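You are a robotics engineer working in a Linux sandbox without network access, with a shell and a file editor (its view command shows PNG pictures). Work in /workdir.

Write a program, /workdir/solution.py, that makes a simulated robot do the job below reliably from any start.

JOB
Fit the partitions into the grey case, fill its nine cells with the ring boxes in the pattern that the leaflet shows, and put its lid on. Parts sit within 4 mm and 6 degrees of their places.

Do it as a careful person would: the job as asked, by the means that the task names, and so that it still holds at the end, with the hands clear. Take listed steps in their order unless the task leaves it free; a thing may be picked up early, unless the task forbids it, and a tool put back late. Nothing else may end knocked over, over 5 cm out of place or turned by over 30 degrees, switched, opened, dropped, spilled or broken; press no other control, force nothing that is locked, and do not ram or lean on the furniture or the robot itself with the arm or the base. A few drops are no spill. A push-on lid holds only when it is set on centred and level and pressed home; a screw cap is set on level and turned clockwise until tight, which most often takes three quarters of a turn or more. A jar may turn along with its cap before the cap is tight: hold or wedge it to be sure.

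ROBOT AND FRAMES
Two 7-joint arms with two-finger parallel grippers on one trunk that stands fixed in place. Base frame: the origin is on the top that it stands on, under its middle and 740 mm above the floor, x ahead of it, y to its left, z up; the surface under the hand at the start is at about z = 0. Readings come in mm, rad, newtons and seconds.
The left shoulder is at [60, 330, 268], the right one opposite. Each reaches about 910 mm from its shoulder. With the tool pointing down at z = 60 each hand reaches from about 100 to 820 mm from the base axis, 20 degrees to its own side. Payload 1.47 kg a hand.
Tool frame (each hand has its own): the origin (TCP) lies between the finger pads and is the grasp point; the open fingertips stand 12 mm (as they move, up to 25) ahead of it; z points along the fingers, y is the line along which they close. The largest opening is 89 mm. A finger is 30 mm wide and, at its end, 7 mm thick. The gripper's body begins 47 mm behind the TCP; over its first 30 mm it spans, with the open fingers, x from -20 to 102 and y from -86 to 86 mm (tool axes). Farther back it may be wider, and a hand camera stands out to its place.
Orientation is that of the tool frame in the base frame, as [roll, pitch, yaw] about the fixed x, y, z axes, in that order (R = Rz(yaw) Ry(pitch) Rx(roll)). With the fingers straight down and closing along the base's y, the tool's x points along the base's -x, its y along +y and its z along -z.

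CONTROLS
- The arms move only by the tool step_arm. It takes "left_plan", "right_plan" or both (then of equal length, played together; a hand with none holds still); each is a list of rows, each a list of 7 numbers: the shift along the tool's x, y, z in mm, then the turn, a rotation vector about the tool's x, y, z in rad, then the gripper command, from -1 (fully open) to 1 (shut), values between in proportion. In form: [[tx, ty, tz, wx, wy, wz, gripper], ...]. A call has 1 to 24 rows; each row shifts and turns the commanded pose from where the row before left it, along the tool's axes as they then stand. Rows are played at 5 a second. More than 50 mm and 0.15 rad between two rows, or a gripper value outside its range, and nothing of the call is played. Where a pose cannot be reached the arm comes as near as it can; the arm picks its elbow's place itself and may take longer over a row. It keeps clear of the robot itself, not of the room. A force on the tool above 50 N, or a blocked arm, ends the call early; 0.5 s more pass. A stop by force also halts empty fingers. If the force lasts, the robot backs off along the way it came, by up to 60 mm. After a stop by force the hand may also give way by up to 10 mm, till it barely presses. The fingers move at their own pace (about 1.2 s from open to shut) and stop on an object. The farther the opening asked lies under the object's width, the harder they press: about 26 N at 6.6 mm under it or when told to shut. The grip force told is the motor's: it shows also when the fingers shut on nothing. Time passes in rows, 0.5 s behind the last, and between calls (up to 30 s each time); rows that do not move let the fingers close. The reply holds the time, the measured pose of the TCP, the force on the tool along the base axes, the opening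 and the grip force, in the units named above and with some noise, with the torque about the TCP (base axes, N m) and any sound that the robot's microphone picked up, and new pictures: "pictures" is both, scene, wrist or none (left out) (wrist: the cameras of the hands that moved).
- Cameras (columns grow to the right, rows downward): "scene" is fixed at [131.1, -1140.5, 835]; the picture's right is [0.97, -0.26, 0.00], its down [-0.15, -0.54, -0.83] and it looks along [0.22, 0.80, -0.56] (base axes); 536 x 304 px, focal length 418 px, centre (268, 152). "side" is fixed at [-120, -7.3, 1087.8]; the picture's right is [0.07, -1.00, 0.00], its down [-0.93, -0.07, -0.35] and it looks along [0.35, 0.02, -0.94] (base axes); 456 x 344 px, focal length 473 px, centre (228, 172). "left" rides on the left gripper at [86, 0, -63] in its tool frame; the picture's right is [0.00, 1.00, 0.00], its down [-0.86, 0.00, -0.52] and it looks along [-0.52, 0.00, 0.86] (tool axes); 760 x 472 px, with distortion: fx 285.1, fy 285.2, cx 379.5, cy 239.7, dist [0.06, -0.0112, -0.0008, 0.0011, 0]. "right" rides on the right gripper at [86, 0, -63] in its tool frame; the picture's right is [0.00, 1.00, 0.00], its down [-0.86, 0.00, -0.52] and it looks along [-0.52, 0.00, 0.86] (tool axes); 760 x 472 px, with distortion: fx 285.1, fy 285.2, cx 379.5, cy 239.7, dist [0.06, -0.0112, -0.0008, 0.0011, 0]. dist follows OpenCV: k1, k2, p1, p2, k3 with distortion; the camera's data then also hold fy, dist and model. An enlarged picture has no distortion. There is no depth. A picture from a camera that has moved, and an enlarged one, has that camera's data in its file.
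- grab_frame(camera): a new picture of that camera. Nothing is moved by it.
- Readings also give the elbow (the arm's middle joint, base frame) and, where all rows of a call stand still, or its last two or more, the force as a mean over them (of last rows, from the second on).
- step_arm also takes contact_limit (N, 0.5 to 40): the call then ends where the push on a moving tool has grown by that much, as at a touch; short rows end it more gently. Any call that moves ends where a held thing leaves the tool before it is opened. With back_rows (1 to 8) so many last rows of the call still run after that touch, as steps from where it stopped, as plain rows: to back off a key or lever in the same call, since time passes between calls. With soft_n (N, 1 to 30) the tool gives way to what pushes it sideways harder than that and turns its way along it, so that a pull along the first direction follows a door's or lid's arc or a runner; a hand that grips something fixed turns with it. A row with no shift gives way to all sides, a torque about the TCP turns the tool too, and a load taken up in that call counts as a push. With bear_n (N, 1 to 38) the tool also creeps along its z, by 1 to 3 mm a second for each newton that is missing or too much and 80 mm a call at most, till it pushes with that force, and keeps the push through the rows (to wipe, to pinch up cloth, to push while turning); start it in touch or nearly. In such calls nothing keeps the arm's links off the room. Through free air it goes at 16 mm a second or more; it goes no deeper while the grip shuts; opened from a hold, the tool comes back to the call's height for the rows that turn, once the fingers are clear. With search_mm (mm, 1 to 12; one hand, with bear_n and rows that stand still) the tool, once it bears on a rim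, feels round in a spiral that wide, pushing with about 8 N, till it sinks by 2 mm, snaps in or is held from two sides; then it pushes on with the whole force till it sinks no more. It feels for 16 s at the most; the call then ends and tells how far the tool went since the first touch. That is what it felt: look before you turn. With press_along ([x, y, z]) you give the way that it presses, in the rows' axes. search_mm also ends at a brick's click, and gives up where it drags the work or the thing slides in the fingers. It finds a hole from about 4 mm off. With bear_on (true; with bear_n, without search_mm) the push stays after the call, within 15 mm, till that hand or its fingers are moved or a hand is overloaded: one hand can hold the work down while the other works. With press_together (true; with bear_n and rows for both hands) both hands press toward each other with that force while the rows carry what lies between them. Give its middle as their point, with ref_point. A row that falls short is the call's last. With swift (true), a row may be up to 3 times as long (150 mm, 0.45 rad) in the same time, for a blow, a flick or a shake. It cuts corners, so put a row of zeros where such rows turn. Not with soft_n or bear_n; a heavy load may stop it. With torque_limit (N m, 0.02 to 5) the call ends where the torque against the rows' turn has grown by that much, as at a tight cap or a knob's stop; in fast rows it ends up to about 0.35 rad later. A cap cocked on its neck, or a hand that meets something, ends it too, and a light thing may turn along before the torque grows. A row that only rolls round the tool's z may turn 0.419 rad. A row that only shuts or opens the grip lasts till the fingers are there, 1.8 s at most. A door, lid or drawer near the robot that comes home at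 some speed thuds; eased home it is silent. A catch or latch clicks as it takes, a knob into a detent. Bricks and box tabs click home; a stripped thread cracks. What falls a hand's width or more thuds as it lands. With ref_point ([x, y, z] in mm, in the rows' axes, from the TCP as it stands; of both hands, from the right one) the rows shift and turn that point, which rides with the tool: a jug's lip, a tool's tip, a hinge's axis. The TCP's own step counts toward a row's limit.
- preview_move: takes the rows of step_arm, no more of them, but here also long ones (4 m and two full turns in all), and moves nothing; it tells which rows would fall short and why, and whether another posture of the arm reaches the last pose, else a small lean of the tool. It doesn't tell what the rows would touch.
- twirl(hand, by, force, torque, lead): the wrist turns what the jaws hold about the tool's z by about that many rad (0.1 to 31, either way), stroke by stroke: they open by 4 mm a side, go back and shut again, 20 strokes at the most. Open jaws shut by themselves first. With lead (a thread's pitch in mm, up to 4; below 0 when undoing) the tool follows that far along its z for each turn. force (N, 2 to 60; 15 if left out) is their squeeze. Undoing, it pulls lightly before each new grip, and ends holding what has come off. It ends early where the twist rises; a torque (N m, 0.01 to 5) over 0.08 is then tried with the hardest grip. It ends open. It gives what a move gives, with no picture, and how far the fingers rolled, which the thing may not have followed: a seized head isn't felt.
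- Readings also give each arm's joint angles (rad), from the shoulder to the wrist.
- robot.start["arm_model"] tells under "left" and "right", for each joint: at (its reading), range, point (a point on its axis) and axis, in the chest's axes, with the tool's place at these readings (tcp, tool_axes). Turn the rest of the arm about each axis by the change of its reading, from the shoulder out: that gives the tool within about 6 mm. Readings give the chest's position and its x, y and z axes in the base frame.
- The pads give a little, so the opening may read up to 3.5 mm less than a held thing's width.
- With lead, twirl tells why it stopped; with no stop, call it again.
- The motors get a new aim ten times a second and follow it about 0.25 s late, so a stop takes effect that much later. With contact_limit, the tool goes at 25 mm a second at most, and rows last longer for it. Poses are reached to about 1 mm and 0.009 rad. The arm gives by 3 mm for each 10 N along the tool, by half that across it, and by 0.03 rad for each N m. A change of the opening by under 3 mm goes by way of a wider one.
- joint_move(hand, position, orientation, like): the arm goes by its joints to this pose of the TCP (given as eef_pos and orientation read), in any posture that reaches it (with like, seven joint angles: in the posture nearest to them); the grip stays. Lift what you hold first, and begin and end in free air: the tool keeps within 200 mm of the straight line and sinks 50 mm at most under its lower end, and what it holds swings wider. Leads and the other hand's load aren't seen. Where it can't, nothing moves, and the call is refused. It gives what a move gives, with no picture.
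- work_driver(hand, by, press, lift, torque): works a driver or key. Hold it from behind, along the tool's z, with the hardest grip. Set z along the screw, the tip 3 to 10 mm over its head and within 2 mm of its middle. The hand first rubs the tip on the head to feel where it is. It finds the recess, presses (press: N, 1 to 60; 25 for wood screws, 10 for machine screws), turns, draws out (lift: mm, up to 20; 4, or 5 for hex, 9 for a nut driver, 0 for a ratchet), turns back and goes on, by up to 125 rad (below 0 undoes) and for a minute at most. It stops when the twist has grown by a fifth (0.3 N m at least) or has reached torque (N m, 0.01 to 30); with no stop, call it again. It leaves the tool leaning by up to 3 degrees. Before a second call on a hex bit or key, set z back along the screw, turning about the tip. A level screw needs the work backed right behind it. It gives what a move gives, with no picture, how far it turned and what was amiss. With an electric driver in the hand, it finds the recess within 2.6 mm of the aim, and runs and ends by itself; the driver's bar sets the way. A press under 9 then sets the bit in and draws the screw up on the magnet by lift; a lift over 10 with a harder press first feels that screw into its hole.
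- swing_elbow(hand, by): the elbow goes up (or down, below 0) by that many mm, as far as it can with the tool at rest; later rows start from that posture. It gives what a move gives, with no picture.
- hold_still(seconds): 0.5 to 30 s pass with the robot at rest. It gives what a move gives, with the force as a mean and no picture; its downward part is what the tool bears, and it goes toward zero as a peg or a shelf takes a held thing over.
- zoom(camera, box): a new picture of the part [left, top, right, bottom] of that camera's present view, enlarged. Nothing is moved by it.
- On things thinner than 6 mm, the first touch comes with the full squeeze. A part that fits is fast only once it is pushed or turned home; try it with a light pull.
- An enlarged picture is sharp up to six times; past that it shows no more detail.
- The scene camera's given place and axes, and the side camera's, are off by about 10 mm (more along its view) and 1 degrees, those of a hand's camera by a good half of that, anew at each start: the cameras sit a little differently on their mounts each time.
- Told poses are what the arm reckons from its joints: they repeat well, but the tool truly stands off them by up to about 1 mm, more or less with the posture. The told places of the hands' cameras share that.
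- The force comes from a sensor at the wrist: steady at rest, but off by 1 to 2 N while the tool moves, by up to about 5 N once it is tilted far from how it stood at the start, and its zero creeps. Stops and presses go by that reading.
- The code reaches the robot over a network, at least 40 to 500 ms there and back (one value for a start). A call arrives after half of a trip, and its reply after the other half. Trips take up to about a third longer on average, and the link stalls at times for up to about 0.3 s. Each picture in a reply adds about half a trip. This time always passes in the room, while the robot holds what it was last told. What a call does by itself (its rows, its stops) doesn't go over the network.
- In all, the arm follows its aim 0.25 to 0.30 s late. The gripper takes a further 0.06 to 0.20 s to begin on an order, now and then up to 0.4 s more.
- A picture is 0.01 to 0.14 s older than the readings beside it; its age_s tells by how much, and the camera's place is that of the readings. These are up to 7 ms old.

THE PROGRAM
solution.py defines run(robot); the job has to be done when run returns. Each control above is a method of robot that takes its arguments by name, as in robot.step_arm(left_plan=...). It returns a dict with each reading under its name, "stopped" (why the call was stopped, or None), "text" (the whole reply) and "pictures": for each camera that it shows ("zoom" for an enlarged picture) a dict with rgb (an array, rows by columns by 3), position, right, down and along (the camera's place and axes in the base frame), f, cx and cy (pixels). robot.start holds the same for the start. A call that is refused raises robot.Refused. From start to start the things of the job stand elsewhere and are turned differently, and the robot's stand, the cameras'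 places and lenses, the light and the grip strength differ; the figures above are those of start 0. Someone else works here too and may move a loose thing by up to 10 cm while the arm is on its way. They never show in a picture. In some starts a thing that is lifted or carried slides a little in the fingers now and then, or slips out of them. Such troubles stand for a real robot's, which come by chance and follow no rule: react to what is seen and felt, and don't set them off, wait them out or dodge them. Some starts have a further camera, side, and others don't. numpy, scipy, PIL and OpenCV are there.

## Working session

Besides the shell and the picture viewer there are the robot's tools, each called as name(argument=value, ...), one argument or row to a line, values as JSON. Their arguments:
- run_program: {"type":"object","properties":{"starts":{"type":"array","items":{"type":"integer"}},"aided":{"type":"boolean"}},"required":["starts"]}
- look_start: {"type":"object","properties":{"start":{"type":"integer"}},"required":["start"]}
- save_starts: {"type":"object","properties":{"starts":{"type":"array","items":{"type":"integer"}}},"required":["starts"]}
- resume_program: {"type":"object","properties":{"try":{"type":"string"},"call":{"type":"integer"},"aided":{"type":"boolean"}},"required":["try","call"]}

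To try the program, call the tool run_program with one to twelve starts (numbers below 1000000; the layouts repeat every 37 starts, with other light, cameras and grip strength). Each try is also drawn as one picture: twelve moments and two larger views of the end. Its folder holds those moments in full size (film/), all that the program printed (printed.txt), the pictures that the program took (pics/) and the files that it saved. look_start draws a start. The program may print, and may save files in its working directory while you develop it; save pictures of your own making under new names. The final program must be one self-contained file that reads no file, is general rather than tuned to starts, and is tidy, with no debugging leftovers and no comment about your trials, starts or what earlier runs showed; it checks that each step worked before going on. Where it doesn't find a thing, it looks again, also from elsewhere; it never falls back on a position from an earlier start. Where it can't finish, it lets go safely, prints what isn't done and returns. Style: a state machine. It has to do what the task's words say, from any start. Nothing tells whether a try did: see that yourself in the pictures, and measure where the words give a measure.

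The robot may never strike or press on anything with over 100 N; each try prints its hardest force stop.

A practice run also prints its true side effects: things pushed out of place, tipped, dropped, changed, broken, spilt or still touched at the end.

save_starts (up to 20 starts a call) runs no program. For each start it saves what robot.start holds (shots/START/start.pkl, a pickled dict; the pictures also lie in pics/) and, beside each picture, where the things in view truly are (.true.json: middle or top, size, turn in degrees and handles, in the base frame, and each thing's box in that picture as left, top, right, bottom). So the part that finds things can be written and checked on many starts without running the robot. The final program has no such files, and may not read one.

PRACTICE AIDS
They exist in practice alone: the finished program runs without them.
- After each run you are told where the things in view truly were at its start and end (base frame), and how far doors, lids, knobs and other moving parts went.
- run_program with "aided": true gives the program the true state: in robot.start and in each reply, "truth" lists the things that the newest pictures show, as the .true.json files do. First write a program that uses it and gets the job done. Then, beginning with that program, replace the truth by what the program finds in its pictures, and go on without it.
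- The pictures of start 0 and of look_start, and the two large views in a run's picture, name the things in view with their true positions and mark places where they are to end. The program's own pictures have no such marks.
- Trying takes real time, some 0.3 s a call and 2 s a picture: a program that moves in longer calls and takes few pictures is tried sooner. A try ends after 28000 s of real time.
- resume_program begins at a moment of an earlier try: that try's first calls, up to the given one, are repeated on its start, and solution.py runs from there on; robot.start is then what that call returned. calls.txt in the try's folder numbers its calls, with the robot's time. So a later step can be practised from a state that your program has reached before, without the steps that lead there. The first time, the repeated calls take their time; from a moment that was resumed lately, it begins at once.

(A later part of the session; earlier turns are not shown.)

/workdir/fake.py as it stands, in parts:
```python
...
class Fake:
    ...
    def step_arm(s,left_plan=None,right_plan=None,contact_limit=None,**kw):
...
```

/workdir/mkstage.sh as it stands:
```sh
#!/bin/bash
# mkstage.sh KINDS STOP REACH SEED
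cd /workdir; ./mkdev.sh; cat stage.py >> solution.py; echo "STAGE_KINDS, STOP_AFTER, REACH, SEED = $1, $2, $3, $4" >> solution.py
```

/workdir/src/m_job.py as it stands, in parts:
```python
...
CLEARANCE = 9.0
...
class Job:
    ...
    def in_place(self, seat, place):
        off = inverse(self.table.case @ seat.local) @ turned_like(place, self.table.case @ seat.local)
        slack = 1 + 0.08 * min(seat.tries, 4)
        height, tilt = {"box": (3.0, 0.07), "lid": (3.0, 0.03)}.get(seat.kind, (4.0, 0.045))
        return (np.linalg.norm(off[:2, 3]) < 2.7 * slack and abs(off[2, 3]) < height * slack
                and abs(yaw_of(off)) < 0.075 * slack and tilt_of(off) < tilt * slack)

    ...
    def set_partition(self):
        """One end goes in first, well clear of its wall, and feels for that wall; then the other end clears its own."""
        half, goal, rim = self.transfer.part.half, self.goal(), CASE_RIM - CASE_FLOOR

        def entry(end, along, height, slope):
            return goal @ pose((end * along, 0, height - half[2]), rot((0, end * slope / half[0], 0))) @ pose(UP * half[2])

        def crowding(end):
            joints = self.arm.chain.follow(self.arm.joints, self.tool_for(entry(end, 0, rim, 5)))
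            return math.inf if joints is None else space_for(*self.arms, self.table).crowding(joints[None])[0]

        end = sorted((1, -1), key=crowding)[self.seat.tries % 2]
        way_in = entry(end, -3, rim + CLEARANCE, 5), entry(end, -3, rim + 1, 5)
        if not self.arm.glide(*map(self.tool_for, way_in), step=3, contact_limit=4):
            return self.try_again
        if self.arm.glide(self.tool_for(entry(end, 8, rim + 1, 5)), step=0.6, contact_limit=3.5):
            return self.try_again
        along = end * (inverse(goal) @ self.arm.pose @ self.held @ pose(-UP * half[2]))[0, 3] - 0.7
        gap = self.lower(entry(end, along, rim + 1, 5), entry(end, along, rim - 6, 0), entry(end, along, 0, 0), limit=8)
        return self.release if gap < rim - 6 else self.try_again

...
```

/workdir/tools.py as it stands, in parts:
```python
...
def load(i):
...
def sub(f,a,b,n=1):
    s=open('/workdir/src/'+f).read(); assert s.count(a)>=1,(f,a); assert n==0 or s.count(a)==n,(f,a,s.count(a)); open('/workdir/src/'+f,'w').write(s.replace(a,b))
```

run_program(
  starts=[190,195,197,198,53,57,61,67],
  aided=true,
)

```text
start 190: the program ran to its end; ended at 238 s after 108 calls; force stops 0; side effects: none; picture: runs/033_start190/film.png
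truly, at the start (base frame, mm): long partition middle [229.0, -365.0, 17.0], turned -90.0 degrees; short partition middle [297.0, -365.0, 17.0], turned -90.0 degrees; long partition middle [263.0, -365.0, 17.0], turned -90.0 degrees; short partition middle [331.0, -365.0, 17.0], turned -90.0 degrees; red ring box middle [201.0, 241.0, 20.0], turned -93.0 degrees; green ring box middle [234.0, 115.0, 20.0], turned -9.0 degrees; blue ring box middle [459.0, 225.0, 20.0], turned 173.0 degrees; cream ring box middle [340.0, 268.0, 20.0], turned -160.0 degrees; yellow ring box middle [341.0, 169.0, 20.0], turned -159.0 degrees; cream ring box middle [431.0, 54.0, 20.0], turned 102.0 degrees; blue ring box middle [120.0, -54.0, 20.0], turned -171.0 degrees; green ring box middle [193.0, -3.0, 20.0], turned 80.0 degrees; red ring box middle [326.0, 88.0, 20.0], turned -152.0 degrees; window lid middle [482.0, -386.0, 24.0], turned -179.0 degrees; case leaflet middle [627.0, 39.0, 133.0], turned -91.0 degrees; trade case middle [365.0, -110.0, 13.0], turned -90.0 degrees
truly, at the end (base frame, mm): long partition middle [337.0, -109.0, 14.0], turned -90.0 degrees; short partition middle [365.0, -143.0, 14.0], turned 0.0 degrees; long partition middle [393.0, -109.0, 14.0], turned -90.0 degrees; short partition middle [365.0, -75.0, 14.0], turned 0.0 degrees; red ring box middle [201.0, 241.0, 20.0], turned -93.0 degrees; green ring box middle [234.0, 115.0, 20.0], turned -9.0 degrees; blue ring box middle [459.0, 225.0, 20.0], turned 173.0 degrees; cream ring box middle [340.0, 268.0, 20.0], turned -160.0 degrees; yellow ring box middle [341.0, 169.0, 20.0], turned -159.0 degrees; cream ring box middle [431.0, 54.0, 20.0], turned 102.0 degrees; blue ring box middle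 [120.0, -54.0, 20.0], turned -171.0 degrees; green ring box middle [193.0, -3.0, 20.0], turned 80.0 degrees; red ring box middle [326.0, 88.0, 20.0], turned -152.0 degrees; window lid middle [482.0, -386.0, 24.0], turned -179.0 degrees; trade case middle [365.0, -109.0, 13.0], turned -90.0 degrees; case leaflet middle [627.0, 39.0, 133.0], turned -91.0 degrees
staged_carry: the long partition is not between the fingers
Not done: blue ring box at (56, 68) in the case; green ring box at (56, 0) in the case; red ring box at (56, -68) in the case; cream ring box at (0, 6
END t 238 calls 108 pics 27 cpu 55

start 195: the program ran to its end; ended at 260 s after 111 calls; force stops 0; side effects: none; picture: runs/033_start195/film.png
truly, at the start (base frame, mm): long partition middle [229.0, -315.0, 17.0], turned -90.0 degrees; short partition middle [297.0, -315.0, 17.0], turned -90.0 degrees; long partition middle [263.0, -315.0, 17.0], turned -90.0 degrees; short partition middle [331.0, -315.0, 17.0], turned -90.0 degrees; red ring box middle [309.0, 202.0, 20.0], turned 37.0 degrees; green ring box middle [105.0, 163.0, 20.0], turned -55.0 degrees; blue ring box middle [211.0, -66.0, 20.0], turned -112.0 degrees; cream ring box middle [390.0, 229.0, 20.0], turned -174.0 degrees; yellow ring box middle [395.0, 98.0, 20.0], turned -63.0 degrees; cream ring box middle [305.0, 325.0, 20.0], turned -79.0 degrees; blue ring box middle [125.0, -41.0, 20.0], turned 162.0 degrees; green ring box middle [477.0, 291.0, 20.0], turned 74.0 degrees; red ring box middle [240.0, 114.0, 20.0], turned -80.0 degrees; window lid middle [570.0, -373.0, 24.0], turned -49.0 degrees; case leaflet middle [593.0, 10.0, 133.0], turned -87.0 degrees; keeper disc middle [445.0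, -565.0, 8.0], turned -90.0 degrees
truly, at the end (base frame, mm): long partition middle [336.0, -60.0, 14.0], turned -90.0 degrees; short partition middle [364.0, -94.0, 14.0], turned 0.0 degrees; long partition middle [392.0, -60.0, 14.0], turned -90.0 degrees; short partition middle [365.0, -27.0, 14.0], turned 0.0 degrees; red ring box middle [309.0, 202.0, 20.0], turned 37.0 degrees; green ring box middle [105.0, 163.0, 20.0], turned -55.0 degrees; blue ring box middle [211.0, -66.0, 20.0], turned -112.0 degrees; cream ring box middle [390.0, 229.0, 20.0], turned -174.0 degrees; yellow ring box middle [395.0, 98.0, 20.0], turned -63.0 degrees; cream ring box middle [305.0, 325.0, 20.0], turned -79.0 degrees; blue ring box middle [125.0, -41.0, 20.0], turned 162.0 degrees; green ring box middle [477.0, 291.0, 20.0], turned 74.0 degrees; red ring box middle [240.0, 114.0, 20.0], turned -80.0 degrees; window lid middle [570.0, -373.0, 24.0], turned -49.0 degrees; trade case middle [365.0, -60.0, 13.0], turned -90.0 degrees; case leaflet middle [593.0, 10.0, 133.0], turned -87.0 degrees
grasp: the short partition is not between the fingers
Not done: blue ring box at (56, 68) in the case; green ring box at (56, 0) in the case; red ring box at (56, -68) in the case; cream ring box at (0, 6
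END t 260 calls 111 pics 25 cpu 52

start 197: the program ran to its end; ended at 202 s after 87 calls; force stops 0; side effects: none; picture: runs/033_start197/film.png
truly, at the start (base frame, mm): long partition middle [229.0, -365.0, 17.0], turned -90.0 degrees; short partition middle [297.0, -365.0, 17.0], turned -90.0 degrees; long partition middle [263.0, -365.0, 17.0], turned -90.0 degrees; short partition middle [330.0, -357.0, 17.0], turned -90.0 degrees; red ring box middle [224.0, 170.0, 20.0], turned 179.0 degrees; green ring box middle [440.0, 251.0, 20.0], turned -159.0 degrees; blue ring box middle [265.0, 52.0, 20.0], turned -164.0 degrees; cream ring box middle [356.0, 181.0, 20.0], turned -145.0 degrees; yellow ring box middle [345.0, 95.0, 20.0], turned 8.0 degrees; cream ring box middle [121.0, 243.0, 20.0], turned -179.0 degrees; blue ring box middle [122.0, -44.0, 20.0], turned -61.0 degrees; green ring box middle [206.0, -146.0, 20.0], turned -134.0 degrees; red ring box middle [399.0, 326.0, 20.0], turned 81.0 degrees; window lid middle [530.0, -424.0, 24.0], turned -63.0 degrees; case leaflet middle [588.0, -36.0, 133.0], turned -84.0 degrees; trade case middle [365.0, -110.0, 13.0], turned -90.0 degrees
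truly, at the end (base frame, mm): long partition middle [337.0, -111.0, 14.0], turned -90.0 degrees; short partition middle [364.0, -145.0, 14.0], turned 0.0 degrees; long partition middle [393.0, -111.0, 14.0], turned -90.0 degrees; short partition middle [364.0, -77.0, 14.0], turned 0.0 degrees; red ring box middle [224.0, 170.0, 20.0], turned 179.0 degrees; green ring box middle [440.0, 251.0, 20.0], turned -159.0 degrees; blue ring box middle [265.0, 52.0, 20.0], turned -164.0 degrees; cream ring box middle [356.0, 181.0, 20.0], turned -145.0 degrees; yellow ring box middle [345.0, 95.0, 20.0], turned 8.0 degrees; cream ring box middle [121.0, 243.0, 20.0], turned -179.0 degrees; blue ring box middle [122.0, -44.0, 20.0], turned -61.0 degrees; green ring box middle [206.0, -146.0, 20.0], turned -134.0 degrees; red ring box middle [399.0, 326.0, 20.0], turned 81.0 degrees; window lid middle [530.0, -424.0, 24.0], turned -63.0 degrees; trade case middle [365.0, -111.0, 13.0], turned -90.0 degrees; case leaflet middle [588.0, -36.0, 133.0], turned -84.0 degrees
Not done: blue ring box at (56, 68) in the case; green ring box at (56, 0) in the case; red ring box at (56, -68) in the case; cream ring box at (0, 6
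END t 201 calls 87 pics 20 cpu 41

start 198: the program ran to its end; ended at 218 s after 92 calls; force stops 0; side effects: none; picture: runs/033_start198/film.png
truly, at the start (base frame, mm): long partition middle [229.0, -115.0, 17.0], turned -90.0 degrees; short partition middle [297.0, -115.0, 17.0], turned -90.0 degrees; long partition middle [263.0, -115.0, 17.0], turned -90.0 degrees; short partition middle [331.0, -115.0, 17.0], turned -90.0 degrees; red ring box middle [282.0, 347.0, 20.0], turned 89.0 degrees; green ring box middle [389.0, 368.0, 20.0], turned 24.0 degrees; blue ring box middle [146.0, 501.0, 20.0], turned 27.0 degrees; cream ring box middle [201.0, 190.0, 20.0], turned 113.0 degrees; yellow ring box middle [423.0, 452.0, 20.0], turned -70.0 degrees; cream ring box middle [561.0, 532.0, 20.0], turned 63.0 degrees; blue ring box middle [473.0, 315.0, 20.0], turned 92.0 degrees; green ring box middle [359.0, 289.0, 20.0], turned -143.0 degrees; red ring box middle [268.0, 500.0, 20.0], turned 163.0 degrees; window lid middle [505.0, -156.0, 24.0], turned -157.0 degrees; trade case middle [365.0, 140.0, 13.0], turned -90.0 degrees; case leaflet middle [624.0, 220.0, 133.0], turned -90.0 degrees
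truly, at the end (base frame, mm): long partition middle [337.0, 139.0, 14.0], turned -90.0 degrees; short partition middle [365.0, 173.0, 14.0], turned 0.0 degrees; long partition middle [393.0, 139.0, 14.0], turned -90.0 degrees; short partition middle [364.0, 105.0, 14.0], turned 0.0 degrees; red ring box middle [282.0, 347.0, 20.0], turned 89.0 degrees; green ring box middle [389.0, 368.0, 20.0], turned 24.0 degrees; blue ring box middle [146.0, 501.0, 20.0], turned 27.0 degrees; cream ring box middle [201.0, 190.0, 20.0], turned 113.0 degrees; yellow ring box middle [423.0, 452.0, 20.0], turned -70.0 degrees; cream ring box middle [561.0, 532.0, 20.0], turned 63.0 degrees; blue ring box middle [473.0, 315.0, 20.0], turned 92.0 degrees; green ring box middle [359.0, 289.0, 20.0], turned -143.0 degrees; red ring box middle [268.0, 500.0, 20.0], turned 163.0 degrees; window lid middle [505.0, -156.0, 24.0], turned -157.0 degrees; trade case middle [364.0, 139.0, 13.0], turned -90.0 degrees; case leaflet middle [624.0, 220.0, 133.0], turned -90.0 degrees
Not done: blue ring box at (56, 68) in the case; green ring box at (56, 0) in the case; red ring box at (56, -68) in the case; cream ring box at (0, 6
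END t 217 calls 92 pics 21 cpu 44

start 53: the program ran to its end; ended at 207 s after 91 calls; force stops 0; side effects: none; picture: runs/033_start53/film.png
truly, at the start (base frame, mm): long partition middle [179.0, -365.0, 17.0], turned -90.0 degrees; short partition middle [247.0, -365.0, 17.0], turned -90.0 degrees; long partition middle [213.0, -365.0, 17.0], turned -90.0 degrees; short partition middle [281.0, -365.0, 17.0], turned -90.0 degrees; red ring box middle [118.0, 99.0, 20.0], turned -8.0 degrees; green ring box middle [437.0, 303.0, 20.0], turned 65.0 degrees; blue ring box middle [238.0, 343.0, 20.0], turned -35.0 degrees; cream ring box middle [212.0, 47.0, 20.0], turned 4.0 degrees; yellow ring box middle [39.0, 195.0, 20.0], turned 1.0 degrees; cream ring box middle [406.0, 207.0, 20.0], turned 15.0 degrees; blue ring box middle [142.0, -84.0, 20.0], turned 87.0 degrees; green ring box middle [345.0, 80.0, 20.0], turned -13.0 degrees; red ring box middle [425.0, 64.0, 20.0], turned 14.0 degrees; window lid middle [496.0, -436.0, 24.0], turned 173.0 degrees; case leaflet middle [580.0, -26.0, 133.0], turned -90.0 degrees; trade case middle [315.0, -110.0, 13.0], turned -90.0 degrees
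truly, at the end (base frame, mm): long partition middle [288.0, -110.0, 14.0], turned 90.0 degrees; short partition middle [316.0, -144.0, 14.0], turned -180.0 degrees; long partition middle [344.0, -110.0, 14.0], turned 90.0 degrees; short partition middle [315.0, -76.0, 14.0], turned 0.0 degrees; red ring box middle [118.0, 99.0, 20.0], turned -8.0 degrees; green ring box middle [437.0, 303.0, 20.0], turned 65.0 degrees; blue ring box middle [238.0, 343.0, 20.0], turned -35.0 degrees; cream ring box middle [212.0, 47.0, 20.0], turned 4.0 degrees; yellow ring box middle [39.0, 195.0, 20.0], turned 1.0 degrees; cream ring box middle [406.0, 207.0, 20.0], turned 15.0 degrees; blue ring box middle [142.0, -84.0, 20.0], turned 87.0 degrees; green ring box middle [345.0, 80.0, 20.0], turned -13.0 degrees; red ring box middle [425.0, 64.0, 20.0], turned 14.0 degrees; window lid middle [496.0, -436.0, 24.0], turned 173.0 degrees; trade case middle [316.0, -110.0, 13.0], turned -90.0 degrees; case leaflet middle [580.0, -26.0, 133.0], turned -90.0 degrees
verify: the long partition does not sit right
Not done: blue ring box at (56, 68) in the case; green ring box at (56, 0) in the case; red ring box at (56, -68) in the case; cream ring box at (0, 6
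END t 207 calls 91 pics 20 cpu 41

start 57: the program ran to its end; ended at 196 s after 94 calls; force stops 0; side effects: none; picture: runs/033_start57/film.png
truly, at the start (base frame, mm): long partition middle [179.0, 135.0, 17.0], turned -90.0 degrees; short partition middle [247.0, 135.0, 17.0], turned -90.0 degrees; long partition middle [213.0, 135.0, 17.0], turned -90.0 degrees; short partition middle [281.0, 135.0, 17.0], turned -90.0 degrees; red ring box middle [17.0, 454.0, 20.0], turned -81.0 degrees; green ring box middle [430.0, 774.0, 20.0], turned -115.0 degrees; blue ring box middle [218.0, 569.0, 20.0], turned 73.0 degrees; cream ring box middle [400.0, 693.0, 20.0], turned -61.0 degrees; yellow ring box middle [367.0, 600.0, 20.0], turned -72.0 degrees; cream ring box middle [149.0, 792.0, 20.0], turned 178.0 degrees; blue ring box middle [111.0, 466.0, 20.0], turned -121.0 degrees; green ring box middle [210.0, 691.0, 20.0], turned -165.0 degrees; red ring box middle [18.0, 602.0, 20.0], turned 38.0 degrees; window lid middle [455.0, 69.0, 24.0], turned -153.0 degrees; keeper disc middle [395.0, -115.0, 8.0], turned -90.0 degrees; reel platter middle [290.0, -115.0, 12.0], turned -90.0 degrees
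truly, at the end (base frame, mm): long partition middle [286.0, 391.0, 14.0], turned 90.0 degrees; short partition middle [314.0, 357.0, 14.0], turned 0.0 degrees; long partition middle [342.0, 391.0, 14.0], turned -90.0 degrees; short partition middle [314.0, 425.0, 14.0], turned 0.0 degrees; red ring box middle [17.0, 454.0, 20.0], turned -81.0 degrees; green ring box middle [430.0, 774.0, 20.0], turned -115.0 degrees; blue ring box middle [218.0, 569.0, 20.0], turned 73.0 degrees; cream ring box middle [400.0, 693.0, 20.0], turned -61.0 degrees; yellow ring box middle [367.0, 600.0, 20.0], turned -72.0 degrees; cream ring box middle [149.0, 792.0, 20.0], turned 178.0 degrees; blue ring box middle [111.0, 466.0, 20.0], turned -121.0 degrees; green ring box middle [210.0, 691.0, 20.0], turned -165.0 degrees; red ring box middle [18.0, 602.0, 20.0], turned 38.0 degrees; window lid middle [455.0, 69.0, 24.0], turned -153.0 degrees; trade case middle [315.0, 391.0, 13.0], turned -90.0 degrees; case leaflet middle [573.0, 488.0, 133.0], turned -89.0 degrees
Not done: blue ring box at (56, 68) in the case; green ring box at (56, 0) in the case; red ring box at (56, -68) in the case; cream ring box at (0, 6
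END t 196 calls 94 pics 21 cpu 41

start 61: the program ran to its end; ended at 186 s after 87 calls; force stops 0; side effects: none; picture: runs/033_start61/film.png
truly, at the start (base frame, mm): long partition middle [179.0, -315.0, 17.0], turned -90.0 degrees; short partition middle [247.0, -315.0, 17.0], turned -90.0 degrees; long partition middle [213.0, -315.0, 17.0], turned -90.0 degrees; short partition middle [281.0, -315.0, 17.0], turned -90.0 degrees; red ring box middle [353.0, 174.0, 20.0], turned 170.0 degrees; green ring box middle [110.0, 228.0, 20.0], turned -145.0 degrees; blue ring box middle [132.0, -151.0, 20.0], turned -170.0 degrees; cream ring box middle [402.0, 356.0, 20.0], turned 130.0 degrees; yellow ring box middle [394.0, 104.0, 20.0], turned 28.0 degrees; cream ring box middle [262.0, 284.0, 20.0], turned -2.0 degrees; blue ring box middle [267.0, 383.0, 20.0], turned -21.0 degrees; green ring box middle [143.0, -58.0, 20.0], turned 39.0 degrees; red ring box middle [229.0, 130.0, 20.0], turned 125.0 degrees; window lid middle [454.0, -333.0, 24.0], turned -162.0 degrees; case leaflet middle [565.0, 78.0, 133.0], turned -89.0 degrees; keeper disc middle [395.0, -565.0, 8.0], turned -90.0 degrees
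truly, at the end (base frame, mm): long partition middle [287.0, -59.0, 14.0], turned 90.0 degrees; short partition middle [314.0, -93.0, 14.0], turned 0.0 degrees; long partition middle [342.0, -60.0, 14.0], turned -90.0 degrees; short partition middle [314.0, -25.0, 14.0], turned 0.0 degrees; red ring box middle [353.0, 174.0, 20.0], turned 170.0 degrees; green ring box middle [110.0, 228.0, 20.0], turned -145.0 degrees; blue ring box middle [132.0, -151.0, 20.0], turned -170.0 degrees; cream ring box middle [402.0, 356.0, 20.0], turned 130.0 degrees; yellow ring box middle [394.0, 104.0, 20.0], turned 28.0 degrees; cream ring box middle [262.0, 284.0, 20.0], turned -2.0 degrees; blue ring box middle [267.0, 383.0, 20.0], turned -21.0 degrees; green ring box middle [143.0, -58.0, 20.0], turned 39.0 degrees; red ring box middle [229.0, 130.0, 20.0], turned 125.0 degrees; window lid middle [454.0, -333.0, 24.0], turned -162.0 degrees; trade case middle [315.0, -60.0, 13.0], turned -90.0 degrees; case leaflet middle [565.0, 78.0, 133.0], turned -89.0 degrees
Not done: blue ring box at (56, 68) in the case; green ring box at (56, 0) in the case; red ring box at (56, -68) in the case; cream ring box at (0, 6
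END t 186 calls 87 pics 20 cpu 42

start 67: the program ran to its end; ended at 256 s after 114 calls; force stops 0; side effects: none; picture: runs/033_start67/film.png
truly, at the start (base frame, mm): long partition middle [179.0, -315.0, 17.0], turned -90.0 degrees; short partition middle [247.0, -315.0, 17.0], turned -90.0 degrees; long partition middle [213.0, -315.0, 17.0], turned -90.0 degrees; short partition middle [281.0, -315.0, 17.0], turned -90.0 degrees; red ring box middle [273.0, 293.0, 20.0], turned 25.0 degrees; green ring box middle [386.0, 422.0, 20.0], turned -28.0 degrees; blue ring box middle [312.0, 189.0, 20.0], turned -108.0 degrees; cream ring box middle [231.0, 126.0, 20.0], turned -169.0 degrees; yellow ring box middle [127.0, 190.0, 20.0], turned 126.0 degrees; cream ring box middle [412.0, 152.0, 20.0], turned 161.0 degrees; blue ring box middle [133.0, -3.0, 20.0], turned -66.0 degrees; green ring box middle [78.0, -169.0, 20.0], turned -177.0 degrees; red ring box middle [174.0, 305.0, 20.0], turned -161.0 degrees; window lid middle [463.0, -345.0, 24.0], turned -149.0 degrees; case leaflet middle [571.0, 52.0, 133.0], turned -93.0 degrees; trade case middle [315.0, -60.0, 13.0], turned -90.0 degrees
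truly, at the end (base frame, mm): long partition middle [287.0, -59.0, 14.0], turned 90.0 degrees; short partition middle [315.0, -93.0, 14.0], turned 0.0 degrees; long partition middle [343.0, -59.0, 14.0], turned -90.0 degrees; short partition middle [316.0, -25.0, 14.0], turned 0.0 degrees; red ring box middle [273.0, 293.0, 20.0], turned 25.0 degrees; green ring box middle [386.0, 422.0, 20.0], turned -28.0 degrees; blue ring box middle [312.0, 189.0, 20.0], turned -108.0 degrees; cream ring box middle [231.0, 126.0, 20.0], turned -169.0 degrees; yellow ring box middle [127.0, 190.0, 20.0], turned 126.0 degrees; cream ring box middle [412.0, 152.0, 20.0], turned 161.0 degrees; blue ring box middle [133.0, -3.0, 20.0], turned -66.0 degrees; green ring box middle [78.0, -169.0, 20.0], turned -177.0 degrees; red ring box middle [174.0, 305.0, 20.0], turned -161.0 degrees; window lid middle [463.0, -345.0, 24.0], turned -149.0 degrees; trade case middle [316.0, -59.0, 13.0], turned -90.0 degrees; case leaflet middle [571.0, 52.0, 133.0], turned -93.0 degrees
grasp: the short partition is not between the fingers
Not done: blue ring box at (56, 68) in the case; green ring box at (56, 0) in the case; red ring box at (56, -68) in the case; cream ring box at (0, 6
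END t 255 calls 114 pics 25 cpu 53
```

```bash
cd /workdir && cat > rep3.py <<'E'
import glob,re,sys
for d in sys.argv[1:]:
    t=open(d+'/log.txt').read().split('\n[')
    out=[]
    for i,s in enumerate(t):
        if '] set_partition' in s.split('\n')[0]:
            g=re.findall(r'gap (-?[\d.]+)',s); st=re.findall(r'stopped step_arm.*? F \[(.*?)\]',s)
            out.append(('/'.join(g) or 'X')+'('+str(len(st))+')')
    print(d.split('/')[1],out)
E
python rep3.py runs/033_*; grep -A7 "set_partition" runs/033_start53/log.txt | cut -c1-250 | head -40
```

```text
033_start190 ['0.5(2)', '1.5(2)', '-0.1(2)', '-0.3(2)']
033_start195 ['-0.0(2)', '0.1(2)', '0.1(2)', '0.4(2)']
033_start197 ['0.1(2)', '0.1(2)', '-0.3(2)', '0.1(2)']
033_start198 ['2.0(2)', '-0.1(2)', '20.7(2)', '5.9(2)', '-0.3(2)']
033_start53 ['2.7(2)', '0.2(2)', '3.0(2)', '0.3(2)']
033_start57 ['-0.1(2)', '-0.0(2)', '0.0(2)', '17.5(2)', '1.1(2)']
033_start61 ['0.4(2)', '0.2(2)', '0.1(2)', '0.2(2)']
033_start67 ['0.0(2)', '1.6(2)', '0.1(2)', '0.1(2)']
[86s #28] set_partition
    #30 stopped step_arm: stopped in row 12 (left hand): the force on the tool changed by as much as was asked; the commanded pose now lies on the row's line, as far along as the tool got pos [342.3 -91.8  62.7] F [-0.5 -1.4  0.1] w 2.8
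    #31 stopped step_arm: stopped in row 10 (left hand): the force on the tool changed by as much as was asked; the commanded pose now lies on the row's line, as far along as the tool got pos [343.2 -94.2  41.3] F [-0.6 -0.5  1.4] w 2.8
    lowered: gap 2.7 F [-0.6 -0.5  1.4] T [  9. -10.  -4.]
[94s #31] release
[97s #33] verify
    pic 10 call 35 tool [281.1 -95.4 101.7]
    case ok True moved [-0.3 -0.3] 0.07 err [-0.3  0.8] 0.09
--
[128s #48] set_partition
    #50 stopped step_arm: stopped in row 9 (right hand): the force on the tool changed by as much as was asked; the commanded pose now lies on the row's line, as far along as the tool got pos [286.2 -83.9  64.8] F [0.4 1.7 0.4] w 2.8
    #51 stopped step_arm: stopped in row 11 (right hand): the force on the tool changed by as much as was asked; the commanded pose now lies on the row's line, as far along as the tool got pos [286.  -81.6  39.4] F [-0.2  0.7  1.5] w 2.8
    lowered: gap 0.2 F [-0.2  0.7  1.5] T [-8. -1.  4.]
[135s #51] release
[138s #53] verify
    pic 13 call 55 tool [346.7 -81.6  98.8]
    case ok True moved [-0.3 -3.2] -0.28 err [ 0.4 -3.4] -0.06
--
[157s #65] set_partition
    #67 stopped step_arm: stopped in row 8 (right hand): the force on the tool changed by as much as was asked; the commanded pose now lies on the row's line, as far along as the tool got pos [315.6 -76.3  60.2] F [ 1.2 -0.2 -0.4] w 2.8
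    #68 stopped step_arm: stopped in row 11 (right hand): the force on the tool changed by as much as was asked; the commanded pose now lies on the row's line, as far along as the tool got pos [318.9 -75.9  39. ] F [-0.3  0.3  0.9] w 2.8
    lowered: gap 3.0 F [-0.3  0.3  0.9] T [-4.  0.  1.]
[165s #68] release
[168s #70] verify
    pic 16 call 72 tool [ 317.4 -137.4   98.6]
    case ok True moved [ 0.4 -0.3] 0.00 err [-0.6 -0.4] 0.10
--
[194s #84] set_partition
    #86 stopped step_arm: stopped in row 15 (left hand): the force on the tool changed by as much as was asked; the commanded pose now lies on the row's line, as far along as the tool got pos [ 322.8 -143.1   59. ] F [-1.4 -0.1  0. ] w 2.8
    #87 stopped step_arm: stopped in row 11 (left hand): the force on the tool changed by as much as was asked; the commanded pose now lies on the row's line, as far along as the tool got pos [ 320.5 -143.6   36. ] F [-0.7  0.2  1. ] w 2.8
    lowered: gap 0.3 F [-0.7  0.2  1. ] T [ -2. -11.  -2.]
[203s #87] release
[206s #89] verify
    pic 19 call 91 tool [319.4 -83.   96.5]
    case ok True moved [1.1 0.6] 0.06 err [-0.5  0.9] 0.07
```

```bash
cd /workdir && grep -B6 -A12 "set_partition" runs/033_start198/log.txt | sed 's/stopped in row \([0-9]*\).*tool got/row \1/' | cut -c1-200 | sed -n 40,95p; echo; sed -n 1,200p runs/033_start53/log.txt | sed 's/stopped in row \([0-9]*\).*tool got/row \1/' | grep -A45 "86s #28" | cut -c1-200; grep -B8 -A6 "gap 17.5" runs/033_start57/log.txt | sed 's/stopped in row \([0-9]*\).*tool got/row \1/' | cut -c1-200
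```

```text
--
[153s #57] grasp
[157s #59] carry
[160s #60] line_up
    pic 15 call 62 tool [368.9 171.4  69. ]
    held: [365.1 172.   46.4] yaw 1.2 tilt 0.0 err [ 2.1 -1.   2.4] yaw 1.2 vs expected [-0.7  0.7  0. ] yaw 0.7 tilt 0.0
    case ok True moved [0.8 1.2] -0.02 err [ 1.3 -0.2] 0.62
[162s #62] set_partition
    #64 stopped step_arm: row 6 pos [370.1 172.7  61.2] F [ 1.3 -0.1 -0.2] w 2.8
    #65 stopped step_arm: row 5 pos [373.  172.6  57.4] F [ 0.3  0.1 -0.4] w 2.8
    lowered: gap 20.7 F [ 0.3  0.1 -0.4] T [-2.  3.  1.]
[168s #65] try_again
[169s #66] line_up
    pic 16 call 68 tool [370.2 171.8  68.9]
    held: [366.9 172.5  46.3] yaw 0.6 tilt 0.3 err [ 1.9 -0.5  2.3] yaw 0.6 vs expected [ 0.4 -0.1 -0. ] yaw -0.1 tilt 0.0
    case ok True moved [ 1.  -0.5] -0.02 err [ 1.2 -0.7] 0.61
[170s #68] set_partition
    #70 stopped step_arm: row 10 pos [372.7 172.9  58.9] F [ 0.2  0.3 -0.3] w 2.8
    #71 stopped step_arm: row 10 pos [370.9 173.1  42.5] F [0.6 1.3 0.2] w 2.8
    lowered: gap 5.9 F [0.6 1.3 0.2] T [0. 2. 4.]
[179s #71] release
[183s #73] verify
    pic 17 call 75 tool [371.2 112.  102.2]
    case ok True moved [-0.7 -0.5] 0.00 err [ 0.6 -0.2] 0.61
    in_place True: [ 0.5 -0.2  0.4] yaw 0.1 tilt 0.7
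[185s #75] choose
    -> short partition at (0, -34) in the case: left cost 1.4 from [ 333.4 -115.9   17. ] yaw -89.4 tilt 0.0 grasp [ 3.  -0.  21.7] w 3 open 14.0 tilt 0
[185s #75] approach
    pic 18 call 79 tool [ 332.9 -119.1  113.9]
--
[194s #80] grasp
[199s #82] carry
[202s #83] line_up
    pic 19 call 85 tool [369.2 103.6  68.3]
    held: [366.2 104.2  46.2] yaw 1.4 tilt 0.1 err [ 1.2 -0.8  0.2] yaw 0.4 vs expected [-0.5  0.6 -0. ] yaw 0.7 tilt 0.0
    case ok True moved [-0.3  0.1] -0.02 err [ 0.2 -0.1] 0.59
[204s #85] set_partition
    #87 stopped step_arm: row 13 pos [365.4 103.9  60.3] F [ 0.8  0.4 -0.3] w 2.8
    #88 stopped step_arm: row 11 pos [368.1 104.9  35.8] F [0.  0.3 0.4] w 2.8
    lowered: gap -0.3 F [0.  0.3 0.4] T [-1.  1.  5.]
[213s #88] release
[216s #90] verify
    pic 20 call 92 tool [368.  163.1  96.4]
    case ok True moved [-0.1  0.1] 0.02 err [ 2.1 -0. ] 0.61
    in_place True: [ 0.1 -0.1  2.1] yaw 0.2 tilt 0.3
[217s #92] choose
Not done: blue ring box at (56, 68) in the case; green ring box at (56, 0) in the case; red ring box at (56, -68) in the case; cream ring box at (0, 68) in the case; yellow ring box at (0, 0) in the c
END t 217 calls 92 pics 21 cpu 44 

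[86s #28] set_partition
    #30 stopped step_arm: row 12 pos [342.3 -91.8  62.7] F [-0.5 -1.4  0.1] w 2.8
    #31 stopped step_arm: row 10 pos [343.2 -94.2  41.3] F [-0.6 -0.5  1.4] w 2.8
    lowered: gap 2.7 F [-0.6 -0.5  1.4] T [  9. -10.  -4.]
[94s #31] release
[97s #33] verify
    pic 10 call 35 tool [281.1 -95.4 101.7]
    case ok True moved [-0.3 -0.3] 0.07 err [-0.3  0.8] 0.09
    in_place False: [-0.2 -0.1  2.4] yaw -0.2 tilt 2.7
verify: the long partition does not sit right
[98s #35] recover
[98s #35] choose
    in_place True: [-0.2 -0.1  2.4] yaw -0.2 tilt 2.7
[98s #35] choose
    -> long partition at (-28, 0) in the case: right cost 7.4 from [ 179.7 -363.8   17. ] yaw -90.0 tilt 0.0 grasp [27.1 -0.  25.8] w 3 open 14.0 tilt 36
[98s #35] approach
    pic 11 call 40 tool [ 178.1 -391.2  117.6]
    measure long partition: [ 178. -367.   17.] yaw -89.9 tilt 0.0 err [-1. -2.  0.] yaw 0.1
    saw 0, known 12
[111s #40] reach
[115s #41] grasp
[120s #43] carry
[125s #46] line_up
    pic 12 call 48 tool [286.9 -83.2  70.8]
    held: [ 287.4 -110.7   45.5] yaw 90.1 tilt 0.1 err [ 0.4  1.3 -0.5] yaw 0.1 vs expected [-0.5 -0.4  0. ] yaw 0.1 tilt 0.0
    case ok True moved [ 0. -1.] 0.13 err [-0.3 -0.2] 0.22
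[128s #48] set_partition
    #50 stopped step_arm: row 9 pos [286.2 -83.9  64.8] F [0.4 1.7 0.4] w 2.8
    #51 stopped step_arm: row 11 pos [286.  -81.6  39.4] F [-0.2  0.7  1.5] w 2.8
    lowered: gap 0.2 F [-0.2  0.7  1.5] T [-8. -1.  4.]
[135s #51] release
[138s #53] verify
    pic 13 call 55 tool [346.7 -81.6  98.8]
    case ok True moved [-0.3 -3.2] -0.28 err [ 0.4 -3.4] -0.06
    in_place True: [0.4 0.7 0. ] yaw -0.2 tilt 0.2
[139s #55] choose
    -> short partition at (0, 34) in the case: right cost 3.0 from [ 281.4 -363.9   17. ] yaw -89.8 tilt 0.0 grasp [ 3.  -0.  21.7] w 3 open 14.0 tilt 0
[139s #55] approach
    pic 14 call 59 tool [ 280.1 -366.7  113.3]
    measure short partition: [ 281.6 -365.8   17. ] yaw -89.8 tilt 0.0 err [ 0.6 -0.8  0. ] yaw 0.2
    saw 0, known 12
[145s #59] reach
[149s #60] grasp
[154s #62] carry
[156s #63] line_up
    pic 15 call 65 tool [316.3 -80.2  67.5]
[171s #78] carry
[173s #79] line_up
    pic 18 call 81 tool [317.6 358.5  67.9]
    held: [315.9 357.7  46. ] yaw -0.4 tilt 0.1 err [-0.1  0.7 -0. ] yaw -0.4 vs expected [ 1.3 -0.8  0. ] yaw 0.0 tilt 0.0
    case ok True moved [-0.5 -0. ] -0.03 err [-1.2  0.2] -0.19
[174s #81] set_partition
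    #83 stopped step_arm: row 13 pos [320.2 357.8  58.8] F [-0.6 -0.2 -0.2] w 2.8
    #84 stopped step_arm: row 6 pos [318.1 357.4  53.4] F [-0.8 -2.4  0.8] w 2.8
    lowered: gap 17.5 F [-0.8 -2.4  0.8] T [-8.  3.  8.]
[182s #84] try_again
[183s #85] line_up
    pic 19 call 87 tool [316.5 360.2  68.9]
    held: [314.9 359.6  47. ] yaw -0.1 tilt 0.3 err [ 0.9  0.6 -0. ] yaw -0.1 vs expected [ 0.1  0.1 -0. ] yaw 0.0 tilt 0.0
    case ok True moved [0.7 0.1] 0.01 err [-0.5  0.3] -0.18
[184s #87] set_partition
```

```bash
cd /workdir && cat > t_p.py <<'E'
from dev import *
for a in sys.argv[1:]:
    run,idx=a.split(':'); L=pickle.load(open(f'runs/{run}/log2.pkl','rb'))
    for i in map(int,idx.split(',')):
        r=L[i]
        print(run,i,r['state'],[(x['name'][:5],x['centre'],x['yaw'],x['tilt'],x.get('foot_top_z')) for x in r['truth'] if ('partition' in x['name'] or 'trade' in x['name']) and np.linalg.norm(np.array(x['centre'][:2])-r['case'][:2,3])<100])
E
python t_p.py 033_start53:9,10,12,13,15,16 033_start198:10,11,13,14,15,16,17,20 033_start57:18,19,20
```

```text
033_start53 9 line_up [('long ', [343.0, -109.0, 42.0], 90.0, 2, [27.0, 58.0]), ('trade', [315.0, -110.0, 13.0], -90.0, 0, [0.0, 26.0])]
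033_start53 10 verify [('long ', [343.0, -110.0, 14.0], 90.0, 0, [3.0, 25.0]), ('trade', [315.0, -110.0, 13.0], -90.0, 0, [0.0, 26.0])]
033_start53 12 line_up [('long ', [287.0, -112.0, 46.0], 90.0, 1, [34.0, 57.0]), ('long ', [343.0, -110.0, 14.0], 90.0, 0, [3.0, 25.0]), ('trade', [315.0, -110.0, 13.0], -90.0, 0, [0.0, 26.0])]
033_start53 13 verify [('long ', [286.0, -111.0, 14.0], 90.0, 0, [3.0, 25.0]), ('long ', [343.0, -110.0, 14.0], 90.0, 0, [3.0, 25.0]), ('trade', [314.0, -110.0, 13.0], -90.0, 0, [0.0, 26.0])]
033_start53 15 line_up [('long ', [286.0, -111.0, 14.0], 90.0, 0, [3.0, 25.0]), ('long ', [343.0, -110.0, 14.0], 90.0, 0, [3.0, 25.0]), ('short', [314.0, -80.0, 43.0], 0.0, 0, [32.0, 54.0]), ('trade', [314.0, -110.0, 13.0], -90.0, 0, [0.0, 26.0])]
033_start53 16 verify [('long ', [286.0, -111.0, 14.0], 90.0, 0, [3.0, 25.0]), ('long ', [343.0, -111.0, 14.0], 90.0, 0, [3.0, 25.0]), ('short', [314.0, -77.0, 14.0], 0.0, 0, [3.0, 25.0]), ('trade', [315.0, -110.0, 13.0], -90.0, 0, [0.0, 26.0])]
033_start198 10 verify [('long ', [393.0, 140.0, 14.0], -90.0, 0, [3.0, 25.0]), ('trade', [365.0, 140.0, 13.0], -90.0, 0, [0.0, 26.0])]
033_start198 11 approach [('long ', [393.0, 140.0, 14.0], -90.0, 0, [3.0, 25.0])]
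033_start198 13 verify [('long ', [337.0, 141.0, 14.0], -90.0, 0, [3.0, 25.0]), ('long ', [393.0, 140.0, 14.0], -90.0, 0, [3.0, 25.0]), ('trade', [365.0, 140.0, 13.0], -90.0, 0, [0.0, 26.0])]
033_start198 14 approach [('long ', [337.0, 141.0, 14.0], -90.0, 0, [3.0, 25.0]), ('long ', [393.0, 140.0, 14.0], -90.0, 0, [3.0, 25.0]), ('trade', [365.0, 140.0, 13.0], -90.0, 0, [0.0, 26.0])]
033_start198 15 line_up [('long ', [337.0, 141.0, 14.0], -90.0, 0, [3.0, 25.0]), ('short', [363.0, 173.0, 44.0], 0.0, 0, [33.0, 55.0]), ('long ', [393.0, 140.0, 14.0], -90.0, 0, [3.0, 25.0]), ('trade', [365.0, 140.0, 13.0], -90.0, 0, [0.0, 26.0])]
033_start198 16 line_up [('long ', [338.0, 139.0, 14.0], -90.0, 0, [3.0, 25.0]), ('short', [365.0, 173.0, 44.0], 0.0, 4, [28.0, 61.0]), ('long ', [394.0, 139.0, 14.0], -90.0, 0, [3.0, 25.0]), ('trade', [366.0, 140.0, 13.0], -90.0, 0, [0.0, 26.0])]
033_start198 17 verify [('long ', [338.0, 139.0, 14.0], -90.0, 0, [3.0, 25.0]), ('short', [366.0, 173.0, 14.0], 0.0, 0, [3.0, 25.0]), ('long ', [394.0, 139.0, 14.0], -90.0, 0, [3.0, 25.0]), ('trade', [366.0, 139.0, 13.0], -90.0, 0, [0.0, 26.0])]
033_start198 20 verify [('long ', [337.0, 139.0, 14.0], -90.0, 0, [3.0, 25.0]), ('short', [365.0, 173.0, 14.0], 0.0, 0, [3.0, 25.0]), ('long ', [393.0, 139.0, 14.0], -90.0, 0, [3.0, 25.0]), ('short', [364.0, 105.0, 14.0], 0.0, 0, [3.0, 25.0]), ('trade', [364.0, 139.0, 13.0], -90.0, 0, [0.0, 26.0])]
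033_start57 18 line_up [('long ', [287.0, 391.0, 14.0], 90.0, 0, [3.0, 25.0]), ('short', [316.0, 357.0, 46.0], 0.0, 0, [34.0, 57.0]), ('long ', [344.0, 391.0, 14.0], -90.0, 0, [3.0, 25.0]), ('short', [315.0, 425.0, 14.0], 0.0, 0, [3.0, 25.0]), ('trade', [316.0, 391.0, 13.0], -90.0, 0, [0.0, 26.0])]
033_start57 19 line_up [('long ', [288.0, 391.0, 14.0], 90.0, 0, [3.0, 25.0]), ('short', [314.0, 359.0, 47.0], 0.0, 0, [35.0, 58.0]), ('long ', [344.0, 391.0, 14.0], -90.0, 0, [3.0, 25.0]), ('short', [316.0, 425.0, 14.0], 0.0, 0, [3.0, 25.0]), ('trade', [316.0, 391.0, 13.0], -90.0, 0, [0.0, 26.0])]
033_start57 20 verify [('long ', [286.0, 391.0, 14.0], 90.0, 0, [3.0, 25.0]), ('short', [314.0, 357.0, 14.0], 0.0, 0, [3.0, 25.0]), ('long ', [342.0, 391.0, 14.0], -90.0, 0, [3.0, 25.0]), ('short', [314.0, 425.0, 14.0], 0.0, 0, [3.0, 25.0]), ('trade', [315.0, 391.0, 13.0], -90.0, 0, [0.0, 26.0])]
```

```bash
cd /workdir && python - <<'E'
from tools import sub
sub('m_job.py','''        way_in = entry(end, -3, rim + CLEARANCE, 5), entry(end, -3, rim + 1, 5)''','''        way_in = entry(end, -2.5, rim + CLEARANCE, 5), entry(end, -2.5, rim + 2, 5)''')
sub('m_job.py','entry(end, 8, rim + 1, 5)','entry(end, 8, rim + 2, 5)')
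sub('m_job.py','entry(end, along, rim + 1, 5)','entry(end, along, rim + 2, 5)')
sub('m_job.py','.get(seat.kind, (4.0, 0.045))','.get(seat.kind, (5.5, 0.065))')
E
./mkstage.sh '("box","lid")' 99 60 0
```

```text
(no output)
```

run_program(
  starts=[0,6],
  aided=true,
)

```text
start 0: the program ran to its end; ended at 1008 s after 456 calls; force stops 0; side effects: none; picture: runs/034_start0/film.png
truly, at the start (base frame, mm): long partition middle [229.0, -265.0, 17.0], turned -90.0 degrees; short partition middle [297.0, -265.0, 17.0], turned -90.0 degrees; long partition middle [263.0, -265.0, 17.0], turned -90.0 degrees; short partition middle [331.0, -265.0, 17.0], turned -90.0 degrees; red ring box middle [192.0, 100.0, 20.0], turned 158.0 degrees; green ring box middle [206.0, 307.0, 20.0], turned 88.0 degrees; blue ring box middle [192.0, 10.0, 20.0], turned 109.0 degrees; cream ring box middle [381.0, 315.0, 20.0], turned -24.0 degrees; yellow ring box middle [405.0, 183.0, 20.0], turned -91.0 degrees; cream ring box middle [503.0, 338.0, 20.0], turned -121.0 degrees; blue ring box middle [161.0, 209.0, 20.0], turned -24.0 degrees; green ring box middle [187.0, -70.0, 20.0], turned -120.0 degrees; red ring box middle [335.0, 399.0, 20.0], turned -38.0 degrees; window lid middle [498.0, -299.0, 24.0], turned 5.0 degrees; trade case middle [365.0, -10.0, 13.0], turned -90.0 degrees; case leaflet middle [578.0, 47.0, 133.0], turned -89.0 degrees
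truly, at the end (base frame, mm): long partition middle [337.0, -11.0, 14.0], turned -90.0 degrees; short partition middle [365.0, 23.0, 14.0], turned 0.0 degrees; long partition middle [393.0, -10.0, 14.0], turned -90.0 degrees; short partition middle [364.0, -45.0, 14.0], turned 0.0 degrees; red ring box middle [422.0, -79.0, 23.0], turned 90.0 degrees; green ring box middle [420.0, -10.0, 23.0], turned -90.0 degrees; blue ring box middle [247.0, -2.0, 20.0], turned 90.0 degrees; cream ring box middle [366.0, 58.0, 23.0], turned -90.0 degrees; yellow ring box middle [442.0, 175.0, 20.0], turned -117.0 degrees; cream ring box middle [587.0, 333.0, 20.0], turned -157.0 degrees; blue ring box middle [422.0, 57.0, 23.0], turned -90.0 degrees; green ring box middle [179.0, -90.0, 27.0], turned -21.0 degrees; red ring box middle [309.0, 56.0, 23.0], turned -90.0 degrees; window lid middle [498.0, -299.0, 24.0], turned 5.0 degrees
staged_carry: staged
staged_carry: staged
staged_carry: staged
staged_carry: staged
staged_carry: staged
staged_carry: staged
search: no way was found for the left arm
staged_carry: staged
search: no way was found for the left arm
search: no way was found for the right arm
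Not done: yellow ring box at (0, 0) in the case; cream ring box at (0, -68) in the case; green ring box at (-56, 0) in the case; blue ring box at (-56
END t 1008 calls 456 pics 118 cpu 217

start 6: the program ran to its end; ended at 747 s after 376 calls; force stops 0; side effects: none; picture: runs/034_start6/film.png
truly, at the start (base frame, mm): long partition middle [229.0, -115.0, 17.0], turned -90.0 degrees; short partition middle [297.0, -115.0, 17.0], turned -90.0 degrees; long partition middle [263.0, -115.0, 17.0], turned -90.0 degrees; short partition middle [331.0, -115.0, 17.0], turned -90.0 degrees; red ring box middle [237.0, 380.0, 20.0], turned -170.0 degrees; green ring box middle [502.0, 512.0, 20.0], turned -138.0 degrees; blue ring box middle [262.0, 459.0, 20.0], turned -109.0 degrees; cream ring box middle [133.0, 464.0, 20.0], turned 158.0 degrees; yellow ring box middle [465.0, 313.0, 20.0], turned 107.0 degrees; cream ring box middle [446.0, 427.0, 20.0], turned -137.0 degrees; blue ring box middle [134.0, 82.0, 20.0], turned 121.0 degrees; green ring box middle [132.0, 164.0, 20.0], turned 14.0 degrees; red ring box middle [192.0, 243.0, 20.0], turned 75.0 degrees; window lid middle [546.0, -168.0, 24.0], turned 116.0 degrees; trade case middle [365.0, 140.0, 13.0], turned -90.0 degrees; case leaflet middle [624.0, 220.0, 133.0], turned -90.0 degrees
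truly, at the end (base frame, mm): long partition middle [393.0, 140.0, 14.0], turned -90.0 degrees; short partition middle [364.0, 174.0, 14.0], turned 0.0 degrees; long partition middle [337.0, 140.0, 14.0], turned -90.0 degrees; short partition middle [365.0, 105.0, 14.0], turned 0.0 degrees; red ring box middle [309.0, 206.0, 23.0], turned 90.0 degrees; green ring box middle [471.0, 524.0, 20.0], turned -138.0 degrees; cream ring box middle [367.0, 71.0, 23.0], turned 90.0 degrees; yellow ring box middle [365.0, 139.0, 23.0], turned 90.0 degrees; cream ring box middle [365.0, 207.0, 23.0], turned 90.0 degrees; blue ring box middle [310.0, 72.0, 23.0], turned 90.0 degrees; green ring box middle [421.0, 141.0, 23.0], turned -90.0 degrees; red ring box middle [422.0, 73.0, 23.0], turned 90.0 degrees; window lid middle [546.0, -168.0, 24.0], turned 116.0 degrees
staged_carry: staged
staged_carry: staged
grasp: the red ring box is not between the fingers
staged_carry: staged
staged_carry: staged
staged_carry: staged
staged_carry: staged
search: no way was found for the left arm
Not done: green ring box at (-56, 0) in the case; lid at (0, 0) in the case
END t 747 calls 376 pics 90 cpu 108
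```

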